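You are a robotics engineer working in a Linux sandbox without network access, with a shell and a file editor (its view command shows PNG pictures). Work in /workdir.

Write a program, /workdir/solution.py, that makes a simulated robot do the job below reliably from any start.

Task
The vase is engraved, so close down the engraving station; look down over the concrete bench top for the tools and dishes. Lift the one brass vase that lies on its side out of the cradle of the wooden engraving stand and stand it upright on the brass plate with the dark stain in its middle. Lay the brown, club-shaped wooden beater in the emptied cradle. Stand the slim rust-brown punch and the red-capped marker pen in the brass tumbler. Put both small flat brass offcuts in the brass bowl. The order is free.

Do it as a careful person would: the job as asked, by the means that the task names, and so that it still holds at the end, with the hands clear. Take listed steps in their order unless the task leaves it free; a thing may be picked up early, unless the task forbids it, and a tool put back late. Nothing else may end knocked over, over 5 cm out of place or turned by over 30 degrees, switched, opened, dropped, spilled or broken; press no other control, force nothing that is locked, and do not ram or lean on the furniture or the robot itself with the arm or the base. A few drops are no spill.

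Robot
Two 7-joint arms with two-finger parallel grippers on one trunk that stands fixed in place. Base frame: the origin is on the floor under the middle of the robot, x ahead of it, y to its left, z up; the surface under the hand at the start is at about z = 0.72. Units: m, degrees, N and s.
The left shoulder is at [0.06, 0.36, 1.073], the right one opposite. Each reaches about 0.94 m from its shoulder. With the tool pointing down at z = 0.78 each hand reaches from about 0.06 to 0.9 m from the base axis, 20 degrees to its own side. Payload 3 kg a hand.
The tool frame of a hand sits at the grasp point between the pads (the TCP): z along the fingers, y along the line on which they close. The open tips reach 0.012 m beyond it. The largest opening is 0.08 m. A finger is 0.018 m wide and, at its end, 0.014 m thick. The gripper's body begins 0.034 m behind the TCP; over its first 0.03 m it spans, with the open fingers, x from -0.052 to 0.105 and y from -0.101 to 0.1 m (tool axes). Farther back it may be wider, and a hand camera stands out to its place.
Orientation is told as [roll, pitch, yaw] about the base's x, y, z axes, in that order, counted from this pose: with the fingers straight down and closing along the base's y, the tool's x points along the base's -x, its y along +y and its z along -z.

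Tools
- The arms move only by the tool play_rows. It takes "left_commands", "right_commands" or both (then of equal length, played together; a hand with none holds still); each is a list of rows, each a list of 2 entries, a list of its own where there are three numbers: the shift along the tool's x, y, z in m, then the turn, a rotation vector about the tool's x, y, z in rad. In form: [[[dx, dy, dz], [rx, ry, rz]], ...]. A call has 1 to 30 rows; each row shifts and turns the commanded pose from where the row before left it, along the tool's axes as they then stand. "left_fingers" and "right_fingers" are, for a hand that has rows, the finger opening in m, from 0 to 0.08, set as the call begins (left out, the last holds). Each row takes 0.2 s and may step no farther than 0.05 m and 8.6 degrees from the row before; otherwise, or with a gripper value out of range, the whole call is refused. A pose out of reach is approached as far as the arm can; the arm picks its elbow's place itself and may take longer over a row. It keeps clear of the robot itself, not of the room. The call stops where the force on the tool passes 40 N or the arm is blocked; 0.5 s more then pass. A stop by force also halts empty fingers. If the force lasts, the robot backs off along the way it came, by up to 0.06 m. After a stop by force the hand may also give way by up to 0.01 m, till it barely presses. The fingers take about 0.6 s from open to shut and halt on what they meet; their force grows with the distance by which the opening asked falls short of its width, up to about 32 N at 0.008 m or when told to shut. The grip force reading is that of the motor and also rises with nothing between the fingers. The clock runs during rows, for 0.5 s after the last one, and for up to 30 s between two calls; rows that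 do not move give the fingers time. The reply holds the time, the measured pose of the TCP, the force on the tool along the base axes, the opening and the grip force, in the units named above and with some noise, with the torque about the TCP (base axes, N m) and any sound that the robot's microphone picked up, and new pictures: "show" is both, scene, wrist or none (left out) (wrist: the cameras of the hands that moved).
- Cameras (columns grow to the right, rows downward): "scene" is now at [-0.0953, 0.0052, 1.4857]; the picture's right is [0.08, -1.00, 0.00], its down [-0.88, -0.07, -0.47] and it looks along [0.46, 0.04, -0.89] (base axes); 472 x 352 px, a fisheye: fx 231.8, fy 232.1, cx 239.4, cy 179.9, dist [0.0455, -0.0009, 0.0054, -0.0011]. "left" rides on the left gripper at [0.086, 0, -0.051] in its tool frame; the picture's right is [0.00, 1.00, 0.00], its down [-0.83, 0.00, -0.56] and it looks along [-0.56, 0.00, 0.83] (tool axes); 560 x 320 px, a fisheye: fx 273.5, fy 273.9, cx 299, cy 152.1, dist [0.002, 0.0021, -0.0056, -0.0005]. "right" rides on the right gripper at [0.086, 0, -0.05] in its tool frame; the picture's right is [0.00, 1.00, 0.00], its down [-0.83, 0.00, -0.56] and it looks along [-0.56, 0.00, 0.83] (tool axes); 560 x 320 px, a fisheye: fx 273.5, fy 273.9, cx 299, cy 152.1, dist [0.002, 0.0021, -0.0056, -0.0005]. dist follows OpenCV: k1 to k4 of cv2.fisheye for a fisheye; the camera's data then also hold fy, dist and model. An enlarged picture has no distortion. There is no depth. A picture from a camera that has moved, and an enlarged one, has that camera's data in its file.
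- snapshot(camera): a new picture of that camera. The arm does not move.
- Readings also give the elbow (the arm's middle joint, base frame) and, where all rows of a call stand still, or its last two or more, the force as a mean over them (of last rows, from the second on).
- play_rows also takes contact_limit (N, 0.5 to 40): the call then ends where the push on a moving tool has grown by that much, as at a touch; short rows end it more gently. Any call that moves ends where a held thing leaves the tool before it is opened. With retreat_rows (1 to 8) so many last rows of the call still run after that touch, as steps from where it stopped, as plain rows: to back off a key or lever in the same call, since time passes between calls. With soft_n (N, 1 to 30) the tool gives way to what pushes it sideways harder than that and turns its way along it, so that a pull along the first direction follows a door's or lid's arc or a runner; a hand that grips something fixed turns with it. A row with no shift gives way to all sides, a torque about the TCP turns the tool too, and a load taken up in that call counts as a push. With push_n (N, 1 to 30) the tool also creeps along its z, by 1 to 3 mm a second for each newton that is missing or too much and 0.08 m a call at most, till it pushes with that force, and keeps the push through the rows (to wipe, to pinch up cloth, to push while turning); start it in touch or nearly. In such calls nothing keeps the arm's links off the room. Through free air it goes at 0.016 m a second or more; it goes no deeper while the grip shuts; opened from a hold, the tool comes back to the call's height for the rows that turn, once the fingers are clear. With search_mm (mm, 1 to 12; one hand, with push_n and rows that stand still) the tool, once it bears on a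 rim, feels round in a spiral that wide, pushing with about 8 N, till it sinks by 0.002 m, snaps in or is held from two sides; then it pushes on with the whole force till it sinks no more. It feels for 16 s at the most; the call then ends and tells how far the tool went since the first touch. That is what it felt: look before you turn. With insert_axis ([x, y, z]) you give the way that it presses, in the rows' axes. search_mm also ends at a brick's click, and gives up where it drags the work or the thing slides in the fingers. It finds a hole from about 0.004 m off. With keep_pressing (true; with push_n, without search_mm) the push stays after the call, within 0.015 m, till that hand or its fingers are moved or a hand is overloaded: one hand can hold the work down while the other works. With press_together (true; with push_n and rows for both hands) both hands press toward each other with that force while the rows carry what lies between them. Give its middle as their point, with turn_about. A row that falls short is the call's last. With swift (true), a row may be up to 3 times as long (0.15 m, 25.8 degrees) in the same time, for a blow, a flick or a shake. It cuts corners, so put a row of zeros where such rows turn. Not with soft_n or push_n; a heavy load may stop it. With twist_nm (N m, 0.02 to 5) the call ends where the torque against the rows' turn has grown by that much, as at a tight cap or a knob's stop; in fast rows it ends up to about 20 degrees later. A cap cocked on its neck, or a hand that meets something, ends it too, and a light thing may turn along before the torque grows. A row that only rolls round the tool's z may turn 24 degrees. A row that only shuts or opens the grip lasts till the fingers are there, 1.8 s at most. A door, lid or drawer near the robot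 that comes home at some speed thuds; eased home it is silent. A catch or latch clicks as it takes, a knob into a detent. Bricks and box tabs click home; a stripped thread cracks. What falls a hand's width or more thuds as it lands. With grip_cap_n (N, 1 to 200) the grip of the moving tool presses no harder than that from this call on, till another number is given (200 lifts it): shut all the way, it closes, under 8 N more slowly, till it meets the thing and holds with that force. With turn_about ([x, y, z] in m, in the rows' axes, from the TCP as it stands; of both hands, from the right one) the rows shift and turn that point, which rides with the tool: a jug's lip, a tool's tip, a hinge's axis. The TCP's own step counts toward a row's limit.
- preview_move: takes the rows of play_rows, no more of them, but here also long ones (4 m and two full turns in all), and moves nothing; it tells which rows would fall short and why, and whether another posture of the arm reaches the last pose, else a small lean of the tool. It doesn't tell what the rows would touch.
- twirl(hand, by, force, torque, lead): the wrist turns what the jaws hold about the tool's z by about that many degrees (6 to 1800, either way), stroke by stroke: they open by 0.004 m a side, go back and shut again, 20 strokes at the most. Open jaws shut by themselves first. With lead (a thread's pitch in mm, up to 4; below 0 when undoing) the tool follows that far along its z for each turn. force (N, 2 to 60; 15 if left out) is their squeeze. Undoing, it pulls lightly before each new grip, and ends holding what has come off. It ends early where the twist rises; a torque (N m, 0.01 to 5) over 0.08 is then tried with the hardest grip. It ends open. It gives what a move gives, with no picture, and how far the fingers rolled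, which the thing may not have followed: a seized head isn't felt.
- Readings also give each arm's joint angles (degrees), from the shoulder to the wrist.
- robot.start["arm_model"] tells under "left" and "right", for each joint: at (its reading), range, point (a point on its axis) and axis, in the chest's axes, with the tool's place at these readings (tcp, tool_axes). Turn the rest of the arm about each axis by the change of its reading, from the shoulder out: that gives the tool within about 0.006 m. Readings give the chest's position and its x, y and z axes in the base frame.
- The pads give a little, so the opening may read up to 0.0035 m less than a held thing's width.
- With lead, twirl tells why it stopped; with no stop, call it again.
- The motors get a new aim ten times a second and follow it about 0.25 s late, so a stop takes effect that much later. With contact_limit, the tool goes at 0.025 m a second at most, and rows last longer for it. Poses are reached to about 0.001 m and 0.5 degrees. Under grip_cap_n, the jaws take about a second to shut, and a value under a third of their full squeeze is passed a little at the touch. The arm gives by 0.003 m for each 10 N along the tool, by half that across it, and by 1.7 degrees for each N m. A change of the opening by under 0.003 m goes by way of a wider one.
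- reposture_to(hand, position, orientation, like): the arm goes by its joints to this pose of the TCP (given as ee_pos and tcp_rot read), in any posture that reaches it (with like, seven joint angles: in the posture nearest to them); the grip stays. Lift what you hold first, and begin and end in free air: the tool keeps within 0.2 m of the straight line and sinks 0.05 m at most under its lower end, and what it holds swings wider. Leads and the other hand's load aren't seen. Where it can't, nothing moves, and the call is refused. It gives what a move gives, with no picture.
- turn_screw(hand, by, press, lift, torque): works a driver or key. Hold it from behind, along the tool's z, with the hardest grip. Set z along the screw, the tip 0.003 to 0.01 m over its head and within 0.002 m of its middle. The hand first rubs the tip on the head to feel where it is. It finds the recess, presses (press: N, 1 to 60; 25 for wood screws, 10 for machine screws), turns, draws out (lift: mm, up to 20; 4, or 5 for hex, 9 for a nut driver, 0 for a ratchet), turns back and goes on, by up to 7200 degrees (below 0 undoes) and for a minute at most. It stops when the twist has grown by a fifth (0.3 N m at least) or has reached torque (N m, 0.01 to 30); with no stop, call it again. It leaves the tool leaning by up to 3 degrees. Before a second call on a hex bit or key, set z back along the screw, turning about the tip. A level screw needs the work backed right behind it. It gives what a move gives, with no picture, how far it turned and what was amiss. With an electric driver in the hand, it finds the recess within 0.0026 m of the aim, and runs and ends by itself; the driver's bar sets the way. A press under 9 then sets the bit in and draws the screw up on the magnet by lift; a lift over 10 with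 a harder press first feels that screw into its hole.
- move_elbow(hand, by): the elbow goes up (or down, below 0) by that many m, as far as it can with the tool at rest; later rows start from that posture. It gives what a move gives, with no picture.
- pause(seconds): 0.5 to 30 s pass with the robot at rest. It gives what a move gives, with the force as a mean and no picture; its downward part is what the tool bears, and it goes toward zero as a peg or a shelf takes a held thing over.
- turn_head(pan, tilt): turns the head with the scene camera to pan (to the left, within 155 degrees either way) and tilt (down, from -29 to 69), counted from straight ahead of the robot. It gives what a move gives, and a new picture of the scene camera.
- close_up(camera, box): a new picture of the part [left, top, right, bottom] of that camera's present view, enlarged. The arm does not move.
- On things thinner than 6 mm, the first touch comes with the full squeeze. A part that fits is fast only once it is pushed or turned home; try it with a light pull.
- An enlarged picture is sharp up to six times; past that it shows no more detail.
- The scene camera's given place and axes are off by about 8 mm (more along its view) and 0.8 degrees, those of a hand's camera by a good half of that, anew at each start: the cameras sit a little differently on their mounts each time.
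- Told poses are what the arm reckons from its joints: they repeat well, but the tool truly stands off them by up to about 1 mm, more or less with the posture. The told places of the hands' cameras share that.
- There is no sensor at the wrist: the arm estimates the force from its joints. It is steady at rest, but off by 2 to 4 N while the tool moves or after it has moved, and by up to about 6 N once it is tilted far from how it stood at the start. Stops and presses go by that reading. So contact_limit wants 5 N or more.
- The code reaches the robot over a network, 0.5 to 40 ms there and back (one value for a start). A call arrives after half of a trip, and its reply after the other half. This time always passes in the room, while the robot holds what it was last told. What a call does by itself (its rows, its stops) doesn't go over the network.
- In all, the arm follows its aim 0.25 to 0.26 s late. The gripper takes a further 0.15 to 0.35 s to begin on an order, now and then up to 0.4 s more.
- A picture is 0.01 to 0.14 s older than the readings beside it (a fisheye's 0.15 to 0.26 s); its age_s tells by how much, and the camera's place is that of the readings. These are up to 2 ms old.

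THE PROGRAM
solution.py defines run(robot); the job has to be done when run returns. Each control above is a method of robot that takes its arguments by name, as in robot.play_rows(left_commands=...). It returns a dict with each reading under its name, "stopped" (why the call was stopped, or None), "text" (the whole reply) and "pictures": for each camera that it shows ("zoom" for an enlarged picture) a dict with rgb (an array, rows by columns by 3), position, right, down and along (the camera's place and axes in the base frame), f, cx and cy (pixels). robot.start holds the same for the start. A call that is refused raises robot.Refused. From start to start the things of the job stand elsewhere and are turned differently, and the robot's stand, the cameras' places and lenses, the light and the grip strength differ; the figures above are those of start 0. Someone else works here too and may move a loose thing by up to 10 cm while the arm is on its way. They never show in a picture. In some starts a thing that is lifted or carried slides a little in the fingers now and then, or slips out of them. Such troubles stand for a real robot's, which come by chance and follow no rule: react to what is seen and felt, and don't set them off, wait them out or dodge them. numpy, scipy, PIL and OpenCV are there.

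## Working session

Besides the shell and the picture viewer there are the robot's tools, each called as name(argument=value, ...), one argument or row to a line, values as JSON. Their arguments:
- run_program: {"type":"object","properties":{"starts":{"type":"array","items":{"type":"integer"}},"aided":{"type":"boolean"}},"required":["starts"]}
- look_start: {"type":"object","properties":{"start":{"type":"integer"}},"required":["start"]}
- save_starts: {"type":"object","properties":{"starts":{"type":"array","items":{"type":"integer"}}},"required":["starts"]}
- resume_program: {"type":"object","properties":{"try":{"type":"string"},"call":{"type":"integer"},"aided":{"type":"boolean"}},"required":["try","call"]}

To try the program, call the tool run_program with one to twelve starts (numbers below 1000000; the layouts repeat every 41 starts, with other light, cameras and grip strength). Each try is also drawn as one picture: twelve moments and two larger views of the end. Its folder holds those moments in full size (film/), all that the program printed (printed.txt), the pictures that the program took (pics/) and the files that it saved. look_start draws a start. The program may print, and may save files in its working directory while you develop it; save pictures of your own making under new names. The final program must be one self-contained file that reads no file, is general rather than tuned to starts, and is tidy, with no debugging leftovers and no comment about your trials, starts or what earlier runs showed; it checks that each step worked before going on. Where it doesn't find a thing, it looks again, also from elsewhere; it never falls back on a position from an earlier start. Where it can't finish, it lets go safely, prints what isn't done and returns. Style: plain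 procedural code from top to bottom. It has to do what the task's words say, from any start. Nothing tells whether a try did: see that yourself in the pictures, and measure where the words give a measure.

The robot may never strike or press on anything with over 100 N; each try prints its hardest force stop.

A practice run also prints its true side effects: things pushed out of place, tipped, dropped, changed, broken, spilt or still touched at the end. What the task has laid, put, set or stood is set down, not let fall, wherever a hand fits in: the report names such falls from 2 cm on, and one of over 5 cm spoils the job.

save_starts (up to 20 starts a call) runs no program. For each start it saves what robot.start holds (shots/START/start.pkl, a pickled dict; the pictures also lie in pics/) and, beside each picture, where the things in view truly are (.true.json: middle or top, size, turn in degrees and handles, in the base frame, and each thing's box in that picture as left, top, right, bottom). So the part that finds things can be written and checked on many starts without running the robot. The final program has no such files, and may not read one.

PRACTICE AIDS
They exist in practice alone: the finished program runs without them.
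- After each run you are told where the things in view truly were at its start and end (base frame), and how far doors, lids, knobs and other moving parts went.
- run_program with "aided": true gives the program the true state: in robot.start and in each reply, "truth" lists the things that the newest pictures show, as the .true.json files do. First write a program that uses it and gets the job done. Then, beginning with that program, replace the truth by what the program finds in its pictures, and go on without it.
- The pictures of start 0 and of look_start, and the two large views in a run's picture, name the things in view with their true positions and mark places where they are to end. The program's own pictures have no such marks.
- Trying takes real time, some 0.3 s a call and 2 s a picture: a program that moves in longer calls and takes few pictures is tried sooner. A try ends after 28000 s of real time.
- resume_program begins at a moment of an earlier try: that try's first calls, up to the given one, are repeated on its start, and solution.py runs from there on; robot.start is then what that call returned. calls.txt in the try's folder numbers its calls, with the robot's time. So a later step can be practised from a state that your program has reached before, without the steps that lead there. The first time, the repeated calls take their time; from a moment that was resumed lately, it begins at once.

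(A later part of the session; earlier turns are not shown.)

```bash
cd /workdir && cat src/4_find.py
```

```text
# ------------------------------------------------------ the things' shapes

def circle(count):
    around = np.linspace(0, 2 * np.pi, count, endpoint=False)
    return np.c_[np.cos(around), np.sin(around)]


def spindle(*sections):
    """A round thing along its x axis, from (x, radius, colour up to the next section) in mm."""
    rings = np.array([np.c_[np.full(24, x), r * circle(24)] for x, r, _ in sections]) / 1000
    return [(rings[i:i + 2], sections[i][2]) for i in range(len(rings) - 1)]


def dish(*sections):
    """A brass dish from (depth under the rim, radius) in mm."""
    rings = np.array([np.c_[r * circle(64), np.full(64, -depth)] for depth, r in sections]) / 1000
    return [(rings[i:i + 2], 'brass') for i in range(len(rings) - 1)]


STRIP = [(grid([-0.025, 0.025], [-0.008, 0.008], [-0.006, 0.002]).reshape(2, 4, 3), 'brass')]

# Each thing: its pieces (pairs of rings), the height of its origin over the bench when it lies there,
# and after how many degrees it looks the same.
SHAPES = {
    'plate': (dish((0, 99), (3, 99), (20, 76)), 0.020, 0),
    'bowl': (dish((0, 57), (15, 54), (30, 47), (42, 37), (50, 26)), 0.050, 0),
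    'tumbler': (dish((0, 37), (95, 28)), 0.095, 0),
    'pen': (spindle((-67.5, 8.3, 'red'), (-59, 8.3, 'white'), (21, 9, 'red'), (63, 9, 'red'), (67.5, 6, '')),
            0.009, 360),
    'beater': (spindle((-125, 18, 'wood'), (0, 18, 'wood'), (40, 15.5, 'wood'), (118, 14.5, 'wood'), (125, 8, '')),
               0.016, 360),
    'punch': (spindle((-57.5, 5, 'dark'), (25, 5, 'dark'), (49, 2.7, ''), (57.5, 1.5, '')), 0.005, 360),
    'first offcut': (STRIP, 0.006, 180),
    'second offcut': (STRIP, 0.006, 180),
    'vase': (spindle(*[(x, r, 'brass') for x, r in (
        (-151, 34), (-135, 20), (-115, 15), (-88, 13), (-68, 17), (-48, 14.5), (-30, 16.5), (0, 22.5), (40, 37),
        (65, 41), (88, 37), (118, 25), (140, 33), (151, 37))]), 0.039, 360),
}

# The stand and what stands by it, as boxes: x and y from the cradle's middle along the stand's sides, z from the floor.
FIXTURES = [
    ((-0.228, -0.135, 0.935), (0.24, 0.13, 1.005)),   # the stand's board
    ((-0.165, -0.105, 1.0), (0.22, 0.11, 1.03)),      # its rails
    ((-0.145, -0.095, 0.72), (0.2, 0.09, 0.94)),      # its leg
    ((-0.165, -0.125, 0.72), (0.2, 0.12, 0.755)),     # its foot
    ((-0.47, 0.32, 0.72), (-0.21, 0.44, 0.75)),       # the slipper
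    ((-0.39, 0.35, 0.72), (-0.23, 0.44, 0.77)),       # its straps
    ((-0.41, 0.46, 0.72), (0.05, 0.62, 1.09)),        # the finished vases
    ((-0.14, 0.42, 0.72), (0.0, 0.5, 0.85)),          # the belly of the nearest one
    ((-0.52, 0.6, 0.72), (0.05, 0.86, 1.13)),         # what stands beyond them
    ((-0.12, -1.18, 0.72), (0.03, -0.92, 0.9)),       # the tool rack
]
LARGE = ('vase', 'beater', 'plate', 'bowl', 'tumbler')
CRADLE_SKEW = 13
CRADLED = 1.067   # the height of the vase's axis in the cradle


def rings_of(name):
    """A thing's surface as rings of points, a few millimetres apart."""
    return np.vstack([np.linspace(a, b, int(np.linalg.norm(a[0] - b[0]) / 0.005) + 2) for (a, b), _ in SHAPES[name][0]])


def heading(axes):
    return np.degrees(np.arctan2(axes[1, 0], axes[0, 0]))


def surfaces(*but):
    """Points on each body whose place is known, but for some things."""
    clouds = [np.vstack(rings_of(name)) @ axes.T + centre
              for name, (centre, axes) in things.items() if name in SHAPES and name not in but]
    if 'cradle' in things:
        stand = turned('z', heading(things['cradle'][1]) - CRADLE_SKEW)
        clouds += [box_points(*box, 0.012) @ stand.T + things['cradle'][0] * [1, 1, 0] for box in FIXTURES]
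    return clouds


# ------------------------------------------------------------ finding things

def ramp(x, low, high):
    return np.clip((x - low) / (high - low), 0, 1)


def colour_map(colour, colours, camera, step):
    """How well each cell fits a colour, judged against the concrete as this camera shows it."""
    relative = colours - concrete[camera]
    light, red, yellow = relative.mean(2), relative[..., 0] - relative[..., 1], relative[..., 1] - relative[..., 2]
    if colour == 'brass':
        glint = ramp(colours[..., 1], np.log(235), np.log(260))
        return np.maximum(ramp(yellow - np.maximum(red - 0.1, 0), 0.08, 0.24), 0.8 * glint)
    if colour == 'red':
        return ramp(red, 0.4, 0.8)
    if colour == 'wood':
        return ramp(red, 0.04, 0.15) * ramp(yellow - red, 0.2, 0.05) * ramp(red, 0.8, 0.55)
    disc = cv2.getStructuringElement(cv2.MORPH_ELLIPSE, (int(0.014 / step) * 2 + 1,) * 2)
    if colour == 'white':
        return ramp(cv2.morphologyEx(relative[..., 2].copy(), cv2.MORPH_TOPHAT, disc), 0.15, 0.45)
    return ramp(cv2.morphologyEx(light, cv2.MORPH_BLACKHAT, disc), 0.3, 0.7) * ramp(yellow, 0.4, 0.2)


def edge_field(image):
    """Edges as complex numbers: the squared gradient, so that their sign does not matter."""
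    gradient = cv2.Sobel(image, cv2.CV_32F, 1, 0, scale=1 / 8) + 1j * cv2.Sobel(image, cv2.CV_32F, 0, 1, scale=1 / 8)
    return (np.atleast_3d(gradient) ** 2).sum(2)


def edge_map(colours, sharpness):
    """A picture's edges, with strong ones all of about size 1."""
    smooth = blur(colours, sharpness)
    edges = edge_field(smooth + 1.5 * (smooth - smooth.mean(2, keepdims=True)))
    return edges / (np.abs(edges) + (0.07 / sharpness) ** 2)


def outline(name, angle, eye, step):
    """Masks of a thing, by colour, as an eye sees it against the level plane through its origin."""
    pieces = [(np.vstack(rings) @ turned('z', angle).T, colour) for rings, colour in SHAPES[name][0]]
    pieces = [(eye + (points - eye) * eye[2] / (eye[2] - points[:, 2:]), colour) for points, colour in pieces]
    half = np.ceil((np.abs(np.vstack([points for points, _ in pieces])[:, :2]).max(0) + 0.012) / step).astype(int)
    masks = {}
    for points, colour in pieces:
        mask = masks.setdefault(colour, np.zeros((2 * half[::-1] + 1) * 4, np.uint8))
        corners = np.round(((points[:, :2] / step + half) * 4 + 1.5) * 16).astype(np.int32)
        cv2.fillConvexPoly(mask, cv2.convexHull(corners), 255, shift=4)
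    return {colour: cv2.resize(mask, 2 * half + 1, interpolation=cv2.INTER_AREA).astype(np.float32) / 255
            for colour, mask in masks.items()}


def masked(views, height, *but):
    """The views without the known bodies that come up to about a height, but for some things."""
    clouds = [cloud[::3] for cloud in surfaces(*but) if cloud[:, 2].max() > height - 0.012]
    views = [dict(view, free=view['free'].copy()) for view in views]
    for view, cloud in itertools.product(views, clouds):
        eye, axes = camera_frame(view)
        ahead = cloud[unit(cloud - eye) @ axes[2] > 0.3]
        if len(ahead):
            hull = cv2.convexHull(project(view, ahead).astype(np.int32))
            cv2.fillConvexPoly(view['free'], hull, 0)
            margin = 0.008 * view['f'] / np.linalg.norm(ahead.mean(0) - eye)
            cv2.polylines(view['free'], [hull], True, 0, int(margin) + 1)
    return views


def correlate(image, kernel):
    return cv2.filter2D(np.float32(image), -1, np.float32(kernel), borderType=cv2.BORDER_CONSTANT)


def match(name, views, origin, half, step, angles, expected=False):
    """How well the thing's outline and colours fit the views, for each angle and place on a level plane.

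    A view of only a part of a small thing counts only where the thing is expected."""
    extent = max(np.abs(rings[..., :2]).max() for rings, _ in SHAPES[name][0])
    border = round((extent + 0.035) / step)
    points = plane_points(origin, [h + border * step for h in half], step)
    inner = np.s_[border:-border, border:-border]
    total = np.zeros((len(angles),) + points[inner].shape[:2], np.float32)
    shown = np.zeros_like(total)
    for view in views:
        colours, seen = rectify(view, points)
        eye = camera_frame(view)[0] - origin
        if (seen[inner].mean() < 0.02 and seen.mean() < 0.1) or unit(eye)[2] < 0.25:
            continue
        sharpness = max(0.8, 0.7 * np.linalg.norm(eye) / view['f'] / step)
        edges = seen * edge_map(colours, sharpness)
        maps = {}
        for k, angle in enumerate(angles):
            masks = outline(name, angle, eye if max(half) < 0.2 else 9 * UP, step)
            whole = np.minimum(sum(masks.values()), 1)
            rim = edge_field(blur(whole, 0.6))
            rim /= np.sqrt(np.abs(rim)) + 1e-6
            rim /= np.abs(rim).sum()
            around = ramp(blur(whole, 0.004 / step), 0.02, 0.1) * (cv2.dilate(whole, None) < 0.1)
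            fit = correlate(edges.real, rim.real) + correlate(edges.imag, rim.imag)
            masks.pop('', None)
            for colour, mask in masks.items():
                if colour not in maps:
                    maps[colour] = seen * colour_map(colour, colours, view['camera'], step)
                fit += correlate(maps[colour], mask / mask.sum() - around / around.sum()) / len(masks)
            share = correlate(seen, np.abs(rim))[inner]
            weight = 1 if name in LARGE or expected else ramp(share, 0.5, 0.9)
            total[k] += weight * fit[inner] / 2
            shown[k] += weight * share
    for scores, weights in zip(total, shown):
        scores /= np.maximum(weights + 0.05, 0.6)
    return total, shown, points[inner]


def refine(name, views, origin, angle, expected=False):
    """The best fit close to a rough one: its score, its place, its angle, and how many whole views it rests on."""
    angles = angle + np.arange(-6.0, 7, 2) if SHAPES[name][2] else np.zeros(1)
    step = 0.0015 if name in LARGE else 0.001
    scores, shown, points = match(name, views, origin, (0.012, 0.012), step, angles, expected)
    best = np.unravel_index(scores.argmax(), scores.shape)
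    shift = np.zeros(3)
    for i, size in enumerate(scores.shape):
        if 0 < best[i] < size - 1:
            shift[i] = crest(*scores[best[:i] + (slice(best[i] - 1, best[i] + 2),) + best[i + 1:]])
    return scores[best], points[best[1:]] + step * shift[::-1] * [1, 1, 0], angles[best[0]] + 2 * shift[0], shown[best]


def search(name, views, origin, half, more_views=()):
    """The best few fits of a thing in a part of a level plane, in order. More views help to judge them."""
    angles = np.arange(0, SHAPES[name][2] or 1, 6 if name in LARGE else 10)
    under = ['plate'] * bool(origin[2] > BENCH + SHAPES[name][1] + 0.002)
    views, more_views = (masked(some, origin[2], name, *under) for some in (views, more_views))
    scores, _, points = match(name, views, origin, half, 0.004 if name in LARGE else 0.0025, angles)
    fits, least = [], 0.65 * scores.max()
    while not fits or (len(fits) < 5 and scores.max() > least):
        k, row, column = np.unravel_index(scores.argmax(), scores.shape)
        fits.append(refine(name, views + more_views, points[row, column], angles[k]))
        alike = np.abs(wrap(angles - angles[k], SHAPES[name][2] or 360)) < 90
        scores[alike[:, None, None] & (np.linalg.norm(points - points[row, column], axis=2) < 0.03)] = -1
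    if name in things and abs(things[name][0][2] - origin[2]) < 0.002:
        fits.append(refine(name, views + more_views, things[name][0], heading(things[name][1]), expected=True))
    return sorted(fits, key=lambda fit: -fit[0])


def contour(name, centres, axes, eye):
    """Points round the outline of a round thing in many poses, with their radii, colours and whether they exist."""
    pieces = SHAPES[name][0]
    knots, radii = np.array([rings[0, 0, :2] for rings, _ in pieces] + [pieces[-1][0][1, 0, :2]]).T
    x = np.linspace(knots[0], knots[-1], 24)
    r = np.interp(x, knots, radii)
    along = axes[:, None, :, 0]
    spine = centres[:, None] + x[:, None] * along
    axial = ((eye - spine) * along).sum(2)
    radial = eye - spine - axial[..., None] * along
    cosine = (r + np.gradient(r, x) * axial) / np.linalg.norm(radial, axis=2)
    side = np.arccos(np.clip(cosine, -1, 1))
    front = np.linspace(side[:, -1], 2 * np.pi * (axial[:, -1] > 0) - side[:, -1], 9, axis=1)[:, 1:-1]
    back = np.linspace(2 * np.pi * (axial[:, 0] < 0) - side[:, 0], side[:, 0], 9, axis=1)[:, 1:-1]
    around = np.hstack([side, front, -side[:, ::-1], back])[..., None]
    i = np.r_[0:24, [23] * 7, 23:-1:-1, [0] * 7]
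    facing = unit(radial)[:, i]
    points = spine[:, i] + r[i, None] * (np.cos(around) * facing + np.sin(around) * np.cross(along, facing))
    colours = np.array([colour for _, colour in pieces])[np.searchsorted(knots[1:-1], x[i])]
    return points, r[i], colours, (np.abs(cosine[:, i]) < 1) | (i % 23 == 0)


def sample(image, pixels):
    """A picture's values at pixels given as complex numbers; nothing outside it."""
    return cv2.remap(image, np.float32(pixels.real), np.float32(pixels.imag), cv2.INTER_LINEAR)


def likeness(name, layers, centres, axes, lowest):
    """How well a round thing's outline and colours fit the views, in many poses."""
    total, shown = 0, 0
    for view, edges, maps in layers:
        eye = camera_frame(view)[0]
        points, radii, colours, real = contour(name, centres, axes, eye)
        pixels = project(view, points) @ [1, 1j]
        outward = 1j * np.exp(1j * np.angle(np.roll(pixels, -1, 1) - np.roll(pixels, 1, 1)))
        metre = outward * view['f'] / np.linalg.norm(points - eye, axis=2)
        fit = (sample(edges, pixels) @ [1, -1j] * outward ** 2).real
        for colour, image in maps.items():
            inside, outside = pixels - metre * np.minimum(0.6 * radii, 0.008), pixels + metre * 0.004
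            fit += (sample(image, inside) - sample(image, outside)) * (colours == colour)
        seen = real * (points[..., 2] > lowest) * sample(view['free'], pixels)
        total, shown = total + (fit * seen).mean(1) / 2, shown + seen.mean(1)
    return total / np.maximum(shown + 0.05, 0.6)


def fit_pose(name, views, pose_of, spread, doubt, lowest=0):
    """The changes, each within its spread, for which pose_of gives the pose that fits the views best.

    Doubt is the score that a change by a whole spread has to gain. The score is given too."""
    spread, layers = np.array(spread), []
    for view in views:
        step = np.linalg.norm(pose_of(0 * spread[None])[0] - view['position']) / view['f']
        edges = edge_map(view['log'], max(1, 0.001 / step))
        maps = {colour: np.float32(colour_map(colour, blur(view['log'], 0.8), view['camera'], step))
                for colour in {colour for _, colour in SHAPES[name][0]} - {''}}
        layers.append((view, np.float32(np.dstack([edges.real, edges.imag])), maps))
    changes = dice.uniform(-1, 1, (24000, len(spread))) * dice.choice([0.2, 0.5, 1, 1], (24000, 1))
    for size in (0.12, 0.08, 0.05, 0.03, 0.015, 0):
        scores = in_parts(lambda some: likeness(name, layers, *pose_of(some), lowest), changes * spread)
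        best = np.argsort(doubt * np.linalg.norm(changes, axis=1) - scores)[:50]
        if not size:
            return changes[best[0]] * spread, scores[best[0]]
        steps = size * dice.normal(size=(40, 50, len(spread))) * (np.arange(40) > 0)[:, None, None]
        changes = np.clip(changes[best] + steps, -1, 1).reshape(-1, len(spread))


def learn_concrete(views):
    """Note the bench's colour in each camera."""
    points = plane_points(np.array([0.45, 0, BENCH]), (0.15, 0.4), 0.005)
    for camera in {view['camera'] for view in views}:
        shown = [rectify(view, points) for view in views if view['camera'] == camera]
        concrete[camera] = np.median(np.vstack([colours[seen] for colours, seen in shown]), 0)
```

```bash
cd /workdir && cat src/5_plan.py src/6_move.py
```

```text
# ------------------------------------------------------------------ planning

CELL, ROOM_CORNER, ROOM_CELLS = 0.0125, np.array([-0.35, -1.0, 0.7]), np.array([120, 176, 72])

GOALS = {'first offcut': 'bowl', 'second offcut': 'bowl', 'punch': 'tumbler', 'pen': 'tumbler', 'vase': 'plate',
         'beater': 'cradle'}

# For each thing, in m: the opening to come with, its width in the fingers, how high over it the hand comes and
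# leaves, and how high over its goal.
SIZES = {'first offcut': (0.038, 0.016, 0.1, 0.07), 'second offcut': (0.038, 0.016, 0.1, 0.07),
         'punch': (0.026, 0.01, 0.1, 0.115), 'pen': (0.037, 0.018, 0.1, 0.14),
         'vase': (0.06, 0.033, 0.08, 0.05), 'beater': (0.06, 0.034, 0.1, 0.05)}

# Ways to grip: from where to where along the axis (mm), the least and most lean of the fingers toward +x,
# how far askew they may come, and an extra cost.
OFFCUT_GRIPS = [(-6, 6, -15, 15, 0, 0), (-15, 15, -35, 35, 0, 0.7), (-12, 12, -35, 35, 28, 1.5),
                (-22, 22, -35, 35, 20, 3)]
GRIPS = {'first offcut': OFFCUT_GRIPS, 'second offcut': OFFCUT_GRIPS,
         'punch': [(-49, -45, 15, 30, 0, 0), (-50, -42, 5, 42, 0, 0.7)],
         'pen': [(-56, -48, 15, 35, 0, 0), (48, 54, -35, -15, 0, 0),
                 (-58, -44, 5, 45, 0, 0.7), (44, 56, -45, -5, 0, 0.7)],
         'vase': [(-43, -43, 25, 25, 0, 0), (-43, -43, 5, 25, 0, 2)],
         'beater': [(-35, 15, -28, 28, 0, 0), (-65, 45, -30, 30, 0, 1)]}
SHIFT_GRIPS = {'punch': [(-25, 15, -20, 20, 0, 0), (-50, 26, -42, 42, 0, 1)],
               'pen': [(-25, 25, -20, 20, 0, 0), (-58, 56, -45, 45, 0, 1)],
               'beater': [(-35, 15, -28, 28, 0, 0), (-100, 80, -35, 35, 0, 2)]}
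VASE_HOLD = np.array([0.041, 0.024, 61.5])   # held by the neck, the vase swings till its mouth rests on the hand
NO_WAY = 20
LEVERS = np.radians([0.55, 0.55, 0.45, 0.45, 0.25, 0.3, 0.16])   # about how far a degree of each joint moves the hand


def surroundings(hand, but=None):
    """All that this arm has to keep clear of, with the other one at rest: a search tree and a coarse distance map."""
    head = np.c_[grid([-0.12], [0], np.arange(0.8, 1.55, 0.07)), np.full(11, 0.08)]
    balls = np.vstack([head, column_balls(hand)] + [rests[other]['balls'] for other in SIDE if other != hand])
    shell = unit(box_points([-1, -1, -1], [1, 1, 1], 0.7))
    base = plane_points(np.array([0.06, 0, 0.74]), (0.105, 0.49), 0.015)
    cloud = np.vstack([*surfaces(but), *base, *(balls[:, None, :3] + balls[:, None, 3:] * shell)])
    empty = np.ones(ROOM_CELLS, bool)
    empty[cells_of(cloud)] = False
    return cKDTree(cloud, balanced_tree=False, compact_nodes=False), distance_transform_edt(empty, CELL)


def cells_of(points):
    return tuple(np.moveaxis(np.clip(((points - ROOM_CORNER) / CELL).astype(int), 0, ROOM_CELLS - 1), -1, 0))


def strain(share):
    """The cost of having only this share of the room that is wanted."""
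    return 1 / np.clip(share, 0.04, 1) - 1 + 20 * np.maximum(0.04 - share, 0)


def crowding(room, balls, tcp):
    """The cost of sets of balls for coming near to anything; the farther from the TCP, the more room they want."""
    reach = np.linalg.norm(balls[..., :3] - tcp[..., None, :], axis=-1)
    wanted = np.minimum(0.006 + 0.18 * reach, 0.04)
    tree, coarse = room
    gap = coarse[cells_of(balls[..., :3])]
    near = gap - balls[..., 3] < np.minimum(wanted, 0.02) + CELL
    gap[near] = tree.query(balls[near][:, :3])[0]
    gap = np.minimum(gap, np.where(reach < 0.05, 1, balls[..., 2] - BENCH)) - balls[..., 3]
    return strain((gap / wanted).min(-1))


def hand_cost(room, p, R, opening):
    balls = hand_balls(opening)
    cost = in_parts(lambda p, R: crowding(room, placed(balls, p, R), p), p.reshape(-1, 3), R.reshape(-1, 3, 3))
    return cost.reshape(p.shape[:-1])


def arm_cost(room, hand, q):
    """The cost of postures for coming near a joint's limit or the full stretch, and for crowding the links."""
    low, high = arms[hand]['range'].T
    limits = strain(np.minimum(np.minimum(q - low, high - q).min(-1) / 22, (q[..., 3] - 29) / 16))
    rows = q.reshape(-1, 7)
    return limits + crowding(room, link_balls(hand, rows)[:, 2:], forward(hand, rows)[0]).reshape(q.shape[:-1])


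def held(holds, p, R):
    """Centre and axes of a thing in the hand. A hold is its centre's x and z and its pitch, in the tool's frame."""
    return p + holds[..., :1] * R[..., 0] + holds[..., 1:2] * R[..., 2], R @ tool_axes(0, holds[..., 2] + 90)


def load_costs(room, name, hold, p, R):
    """A held thing's cost for crowding or swinging over, and that for going very low or where a fall does harm."""
    rings = rings_of(name)[::3]
    middles = rings.mean(1)
    centre, axes = held(hold, p, R)
    balls = placed(np.c_[middles, np.linalg.norm(rings[:, 0] - middles, axis=1)], centre, axes)
    cost = crowding(room, balls, p)
    if name == 'vase':
        pitch = np.degrees(np.arctan2(R[..., 2, 0], -R[..., 2, 2]))
        cost += np.maximum(np.abs(pitch + 20) - 52, 0) / 3
    harm = 6 * np.maximum(centre[..., 2] - 0.83, 0) + 120 * np.maximum(bench_edge() + 0.18 - centre[..., 0], 0) ** 2
    harm += 3 * ramp(np.minimum(p[..., 2], balls[..., 2].min(-1)), 0.82, 0.76)
    for dish in {'tumbler', 'bowl', 'plate'} & set(things):
        outside = np.linalg.norm(balls[..., :2] - things[dish][0][:2], axis=-1).min(-1) - rings_of(dish).max()
        harm += 1.5 * ramp(outside, 0.08, 0.01)
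    return cost, harm


def bench_edge():
    return things['cradle'][0][0] - 0.59


def cheapest(count, cost, *arrays):
    """The rows of least cost, of the cost and of each array."""
    order = np.argsort(cost, kind='stable')[:count]
    return [array[order] for array in (cost, *arrays)]


def raised(poses, height):
    return poses + np.multiply.outer(height, [0, 0, 1, 0, 0])


def backed(poses, distance):
    """Poses drawn back along the fingers."""
    return np.concatenate([poses[..., :3] - distance * frames(poses)[1][..., 2], poses[..., 3:]], -1)


def is_cradled():
    return things['vase'][0][2] > 0.95


def stands(name):
    return abs(things[name][1][2, 0]) > 0.9


def grip_paths(name, grips):
    """The poses on the way in to grips, and the holds they give.

    A grip is a place along the thing, a lean, a skew, the camera's side (1 for +x) and the length of the way in."""
    along, lean, skew, side, way = grips.T
    centre, axes = things[name][0], turned('y', 90) if stands(name) else things[name][1]
    p = centre + np.multiply.outer(along, axes[:, 0])
    if name != 'vase':
        tips = 0.012 * np.cos(np.radians(lean)) + 0.009 * np.abs(np.sin(np.radians(lean)))
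        p[:, 2] += np.maximum(0.004, 0.0006 + tips - 0.8 * SHAPES[name][1])
    elif is_cradled():
        p[:, 2] = np.maximum(p[:, 2], CRADLED + 0.0025)   # any lower, the fingertips meet the cradle's bed
    poses = np.c_[p, heading(axes) + 90 * (1 + side), side * (lean + np.degrees(np.arcsin(axes[2, 0])))]
    offset = np.einsum('ni,nij->nj', centre - p, frames(poses)[1])
    poses[:, 3] += skew
    outside = backed(poses, way[:, None]) if stands(name) else raised(poses, way)
    holds = np.tile(VASE_HOLD, (len(p), 1)) if name == 'vase' else np.c_[offset[:, ::2], side * (90 - lean)]
    return np.linspace(outside, poses, 3, axis=1), holds


def goal_poses(name, spot, holds, draws):
    """Poses that set a held thing down on a spot or else at its goal. Draws, from -1 to 1, settle what is free."""
    goal = GOALS[name]
    centre, axes = spot or things[goal]
    floor = centre * [1, 1, 0] + BENCH * UP
    yaw, end = 180 * draws[:, 0], np.zeros(len(draws))
    ahead = np.c_[np.cos(np.radians(yaw)), np.sin(np.radians(yaw)), end]
    level = wrap(90 - holds[:, 2], 180)
    if spot:
        yaw, pitch, point = heading(axes) + 180 * (holds[:, 2] > 0), level, centre + 0.001 * UP
    elif goal == 'cradle':
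        yaw, pitch = heading(axes) + 180 * (yaw > 0), level - np.sign(yaw) * (8 + 3 * draws[:, 1])
        point = floor + 0.342 * UP - 0.025 * np.abs(draws[:, 2:]) * axes[:, 0]
    elif goal == 'bowl':
        pitch = level + 25 * draws[:, 1]
        pile = 0.008 * sum(GOALS[other] == goal for other in done)
        point = floor + (0.016 + np.maximum(pile + 0.008 * np.abs(draws[:, 1:2]), 0.012 * np.abs(draws[:, 2:]))) * UP
    else:
        sense = np.sign(holds[:, 0] * np.sin(np.radians(holds[:, 2])) + holds[:, 1] * np.cos(np.radians(holds[:, 2])))
        end = sense * SHAPES[name][0][-1][0][1, 0, 0]
        pitch, point = wrap(90 * (1 - sense) - holds[:, 2]), floor + (0.004 if goal == 'plate' else 0.008) * UP
        other = {'pen': 'punch', 'punch': 'pen'}.get(name)
        if other in done:
            aside = unit((centre - things[other][0]) * [1, 1, 0])
            pitch, point = pitch + 7 * ahead @ aside, point + 0.012 * aside
        elif other:
            pitch, point = pitch - 13 * np.sign(pitch), point - 0.004 * np.sign(pitch)[:, None] * ahead
    poses = np.c_[np.zeros((len(draws), 3)), yaw, pitch]
    middle, axes = held(holds, *frames(poses))
    poses[:, :3] = point - middle - end[:, None] * axes[..., 0]
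    return poses


def approaches(room, hand, paths, opening, cost, count):
    """Postures from which rows can follow paths of poses: the costs, postures and row numbers of the best."""
    cost = cost + hand_cost(room, *frames(paths), opening).max(1)
    cost, index = cheapest(len(cost) * 2 // 3, cost, np.arange(len(cost)))
    q, miss = solve(hand, paths[index, 0])
    course, worst = follow(hand, q, paths[index, 1:])
    cost += 3000 * np.maximum(miss, worst) + arm_cost(room, hand, np.concatenate([q[:, None], course], 1)).max(1)
    cost += strain(25 / np.abs(course[:, -1] - q).max(1).clip(1))
    return cheapest(count, cost, q, index)


def route_costs(room, hand, corners, count, opening, load):
    """Courses of so many evenly spaced postures through sets of corners, with their whole costs and their dangers."""
    sweeps = np.linalg.norm(np.diff(corners, axis=1, prepend=corners[:, :1]) * LEVERS, axis=2).cumsum(1)
    along = np.linspace(0, sweeps[:, -1], count).T
    rows = np.vstack([np.transpose([np.interp(at, sweep, angles) for angles in route.T])
                      for at, sweep, route in zip(along, sweeps, corners)])
    if load and load[0] in ('vase', 'beater'):
        rows = levelled(hand, rows)
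    p, R, _, _ = forward(hand, rows)
    cost, harm = load_costs(room, *load, p, R) if load else (0 * p[:, 2], ramp(p[:, 2], 0.92, 0.8))
    costs = np.reshape([arm_cost(room, hand, rows), hand_cost(room, p, R, opening), cost], (3, -1, count))
    unavoidable = np.maximum(costs[..., :1] * ramp(along, 0.2, 0.08), costs[..., -1:] * ramp(along[:, ::-1], 0.2, 0.08))
    courses = rows.reshape(-1, count, 7)
    steps = np.linalg.norm(np.diff(courses, axis=1) * LEVERS, axis=2)
    danger = (costs - unavoidable).max(2).sum(0) + strain(3 * steps.mean(1) / steps.max(1).clip(1e-6))
    return danger + steps.sum(1) * (0.5 + (0.2 * costs.sum(0) + 0.5 * harm.reshape(-1, count)).mean(1)), danger, courses


def plan_route(room, hand, start, end, opening, load=None, enough=0.6):
    """A course of postures from start to end, after its cost and its danger; a load is (name, hold)."""
    corners = np.linspace(start, end, 5)
    p, R, _, _ = forward(hand, corners[1:4])
    lift = nudge(hand, corners[1:4], p + 0.01 * UP, R, np.zeros((3, 7)))[0] - corners[1:4]
    corners = corners[None]
    for spread in (20, 20, 15, 15, 10, 10, 8, 6, 5, 4, 3, 0):
        cost, danger, courses = route_costs(room, hand, corners, 140, opening, load)
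        cost, danger, courses, corners = cheapest(5, cost, danger, courses, corners)
        if danger[0] < enough or not spread:
            return cost[0], danger[0], courses[0]
        trials = corners[np.arange(140) % len(corners)]
        noise = dice.normal(size=(140, 4, 8)) * dice.uniform(0, spread, (140, 1, 1))
        noise = noise[:, :3] * 0.7 + noise[:, 3:] * 0.7
        trials[:, 1:4] += noise[..., :7] * dice.uniform(0, 1, (140, 1, 1)) + noise[..., 7:] * lift.clip(-3, 3)
        corners = np.vstack([corners, cheapest(7, route_costs(room, hand, trials, 32, opening, load)[0], trials)[1]])


def plan_goal(room, hand, name, spot, cost, q, holds, thorough=False):
    """The best way to set a thing down from any of some postures: (cost, which posture, draws, course)."""
    _, width, _, drop = SIZES[name]
    which, draws = np.arange(2400) % len(q), dice.uniform(-1, 1, (2400, 3))
    poses = goal_poses(name, spot, holds[which], draws)
    paths = np.stack([raised(poses, drop), raised(poses, drop / 2), poses, backed(poses, 0.07)], 1)
    cost = cost[which] + 0.4 * np.abs(draws[:, 1:]).sum(1) * (GOALS[name] in ('bowl', 'cradle'))
    cost, ends, index = approaches(room, hand, paths, width + 0.014, cost, 300)
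    least = cost + 0.8 * np.linalg.norm((ends - q[which[index]]) * LEVERS, axis=1)
    best = np.inf, 0, None, None
    for least, cost, end, i in zip(*cheapest(6 if thorough else 3, least, cost, ends, index)):
        if least + (0 if thorough else 1.5) < min(best[0], NO_WAY):
            load = name, holds[which[i]]
            way, _, course = plan_route(room, hand, q[which[i]], end, width, load, enough=0 if thorough else 1)
            best = min(best, (cost + way, which[i], draws[i], course), key=lambda plan: plan[0])
    return best


def plan_job(name, spot=None):
    """The best way to take a thing so that it can be set down on the spot or else at its goal."""
    opening, _, rise, _ = SIZES[name]
    ways = SHIFT_GRIPS.get(name, GRIPS[name]) if spot else GRIPS[name]
    ways = np.array(ways, float)[np.arange(1800) % len(ways)].T
    side = np.ones(1800) if name == 'vase' else dice.choice([-1.0, 1.0], 1800)
    skew, short = dice.uniform(-1, 1, 1800) * (180 if stands(name) else ways[4]), dice.random(1800) < 0.25
    grips = np.c_[dice.uniform(*ways[:2]) / 1000, dice.uniform(*ways[2:4]), skew, side, rise / (1 + short)]
    paths, holds = grip_paths(name, grips)
    extra = ways[5] + 2 * short + NO_WAY * (name == 'beater') * (paths[:, 0, 4] < -18)
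    extra += 4 * sum(np.linalg.norm(paths[:, -1, :3] - bump, axis=1) < 0.012 for bump in bumps)
    plan = dict(cost=np.inf)
    for hand in SIDE:
        room = surroundings(hand, but=name)
        cost, q, index = approaches(room, hand, paths, opening, extra, 1200)
        usable = cost < min(cost[0] + 6, NO_WAY)
        if usable.any():
            total, best, _, _ = plan_goal(room, hand, name, spot, cost[usable], q[usable], holds[index[usable]])
            if total < plan['cost']:
                plan = dict(cost=total, name=name, spot=spot, hand=hand, posture=q[best], grip=grips[index[best]])
    return plan


def cheaper(plan, other):
    return other if other['cost'] < plan['cost'] else plan


def free_spots(name):
    """Some places on the bench, near a thing and clear of all else, where it could lie."""
    coarse = surroundings('left', but=name)[1]
    places = things['cradle'][0] * [1, 1, 0] + dice.uniform([-0.53, -0.45, 0], [-0.22, 0.24, 0], (1500, 3))
    places[:, 2] = BENCH + SHAPES[name][1]
    axes = turned('z', dice.uniform(-180, 180, (1500, 1)))
    ends = places[:, None] + np.linspace(-1, 1, 5)[:, None] * axes[:, None, :, 0] * rings_of(name)[-1, 0, 0]
    cost = strain(coarse[cells_of(ends)].min(1) / 0.06) + strain(coarse[cells_of(ends + 0.1 * UP)].min(1) / 0.14)
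    cost += 2 * np.linalg.norm(places - things[name][0], axis=1) + np.abs(places[:, 1]) + dice.uniform(0, 0.7, 1500)
    cost += 30 * np.maximum(bench_edge() + 0.04 - ends[..., 0].min(1), 0)
    return list(zip(*cheapest(10, cost, places, axes)[1:]))


def plan_shift(name):
    """The best way to lay a thing on a free spot from which its goal can be reached, costed with that second move."""
    lying, best = things[name], dict(cost=np.inf)
    for tried, spot in enumerate(free_spots(name)):
        things[name] = spot
        onward = plan_job(name)['cost']
        things[name] = lying
        if onward < min(NO_WAY, best['cost']):
            plan = plan_job(name, spot)
            best = cheaper(best, dict(plan, cost=plan['cost'] + onward - 1))
        if best['cost'] < 4 + tried:
            break
    return best


def choose(names):
    """The next move: the first easy one in the order given, or else the least hard."""
    best = dict(cost=np.inf)
    for name in names:
        best = cheaper(best, plan_job(name))
        if best['cost'] > 6.5:
            best = cheaper(best, plan_shift(name))
        if best['cost'] < 9:
            break
    return best


# -------------------------------------------------------------------- moving

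def call(control, **arguments):
    """Use one of the robot's controls and keep its readings."""
    reply = control(**arguments)
    now.update(reply)
    return reply


def over(target, height):
    return target[0] + height * UP, target[1]


def behind(target, distance):
    return target[0] - distance * target[1][:, 2], target[1]


def rows_to(hand, target, count):
    """So many equal rows from where the tool is to a target, which is a place and axes."""
    (p, R), (goal, goal_axes) = pose(hand), target
    turn = Rotation.from_matrix(R.T @ goal_axes).as_rotvec() / count
    return [[((goal - p) @ R @ Rotation.from_rotvec(i * turn).as_matrix() / count).tolist(), turn.tolist()]
            for i in range(count)]


def apart(hand, target):
    """How far the tool is from a pose, in metres and degrees."""
    (p, R), (goal, goal_axes) = pose(hand), target
    return np.linalg.norm(goal - p), np.degrees(Rotation.from_matrix(R.T @ goal_axes).magnitude())


def glide(robot, hand, target, step=0.015, **options):
    """Move straight to a pose; tell why the move was stopped, if it was."""
    way, turn = apart(hand, target)
    rows = rows_to(hand, target, int(max(way / step, turn / 5)) + 1)
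    for first in range(0, len(rows), 30):
        if call(robot.play_rows, **{hand + '_commands': rows[first:first + 30]}, **options)['stopped']:
            break
    return now['stopped']


def reach(robot, hand, target, **options):
    """Move straight to a pose through free air."""
    stopped = glide(robot, hand, target, **options)
    if stopped or apart(hand, target)[0] > 0.008:
        raise RuntimeError(stopped or f'the {hand} arm fell short')


def set_fingers(robot, hand, opening, rows=5):
    call(robot.play_rows, **{hand + '_commands': [[[0, 0, 0], [0, 0, 0]]] * rows, hand + '_fingers': opening})


def travel(robot, hand, course):
    """Take an arm along a course of postures, in hops that are nearly straight for both joints and tool."""
    p, R, _, _ = forward(hand, course)
    first, most = 0, len(course)
    while first < len(course) - 1:
        last = first + 1
        for end in range(first + 2, min(first + most + 1, len(course))):
            line, chord = (np.linspace(some[first], some[end], end - first + 1) for some in (course, p))
            astray = np.linalg.norm((line - course[first:end + 1]) * LEVERS, axis=1).max()
            if astray > 0.012 or np.abs(chord - p[first:end + 1]).max() > 0.04:
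                break
            last = end
        orientation = Rotation.from_matrix(R[last] @ tool_axes(0, 0)).as_euler('xyz', degrees=True)
        try:
            call(robot.reposture_to, hand=hand, position=p[last].tolist(), orientation=orientation.tolist(),
                 like=course[last].tolist())
        except robot.Refused:
            if last - first > 6:
                most = (last - first) // 2
                continue
            reach(robot, hand, (p[last], R[last]))
        if now['stopped'] or np.abs(link_balls(hand, joints(hand)) - link_balls(hand, course[last])).max() > 0.08:
            raise RuntimeError(now['stopped'] or f'the {hand} arm left its course')
        first = last


def go_to(robot, hand, posture):
    """Take an empty hand to a posture."""
    if np.abs(joints(hand) - posture).max() < 5:
        return
    room = surroundings(hand)
    for most in (2, 4, 7, 10):
        _, danger, course = plan_route(room, hand, joints(hand), posture, now[hand + '_width'])
        if danger < most:
            return travel(robot, hand, course)
    raise RuntimeError(f'there is no free way for the {hand} arm')


def park(robot, but=None):
    for hand in rests:
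        if hand != but:
            go_to(robot, hand, rests[hand]['posture'])


def move_both(robot, left_pose):
    """Take the left hand to a pose high over the bench, and the right hand to its mirror image."""
    targets = {hand: frames(np.multiply(left_pose, [1, side, 1, side, 1])) for hand, side in SIDE.items()}
    count = int(max(np.max(np.divide(apart(hand, targets[hand]), (0.03, 6))) for hand in SIDE)) + 1
    rows = {hand: rows_to(hand, targets[hand], count) + [[[0, 0, 0], [0, 0, 0]]] * 2 for hand in SIDE}
    for first in range(0, count + 2, 30):
        call(robot.play_rows, **{hand + '_commands': rows[hand][first:first + 30] for hand in SIDE})
```

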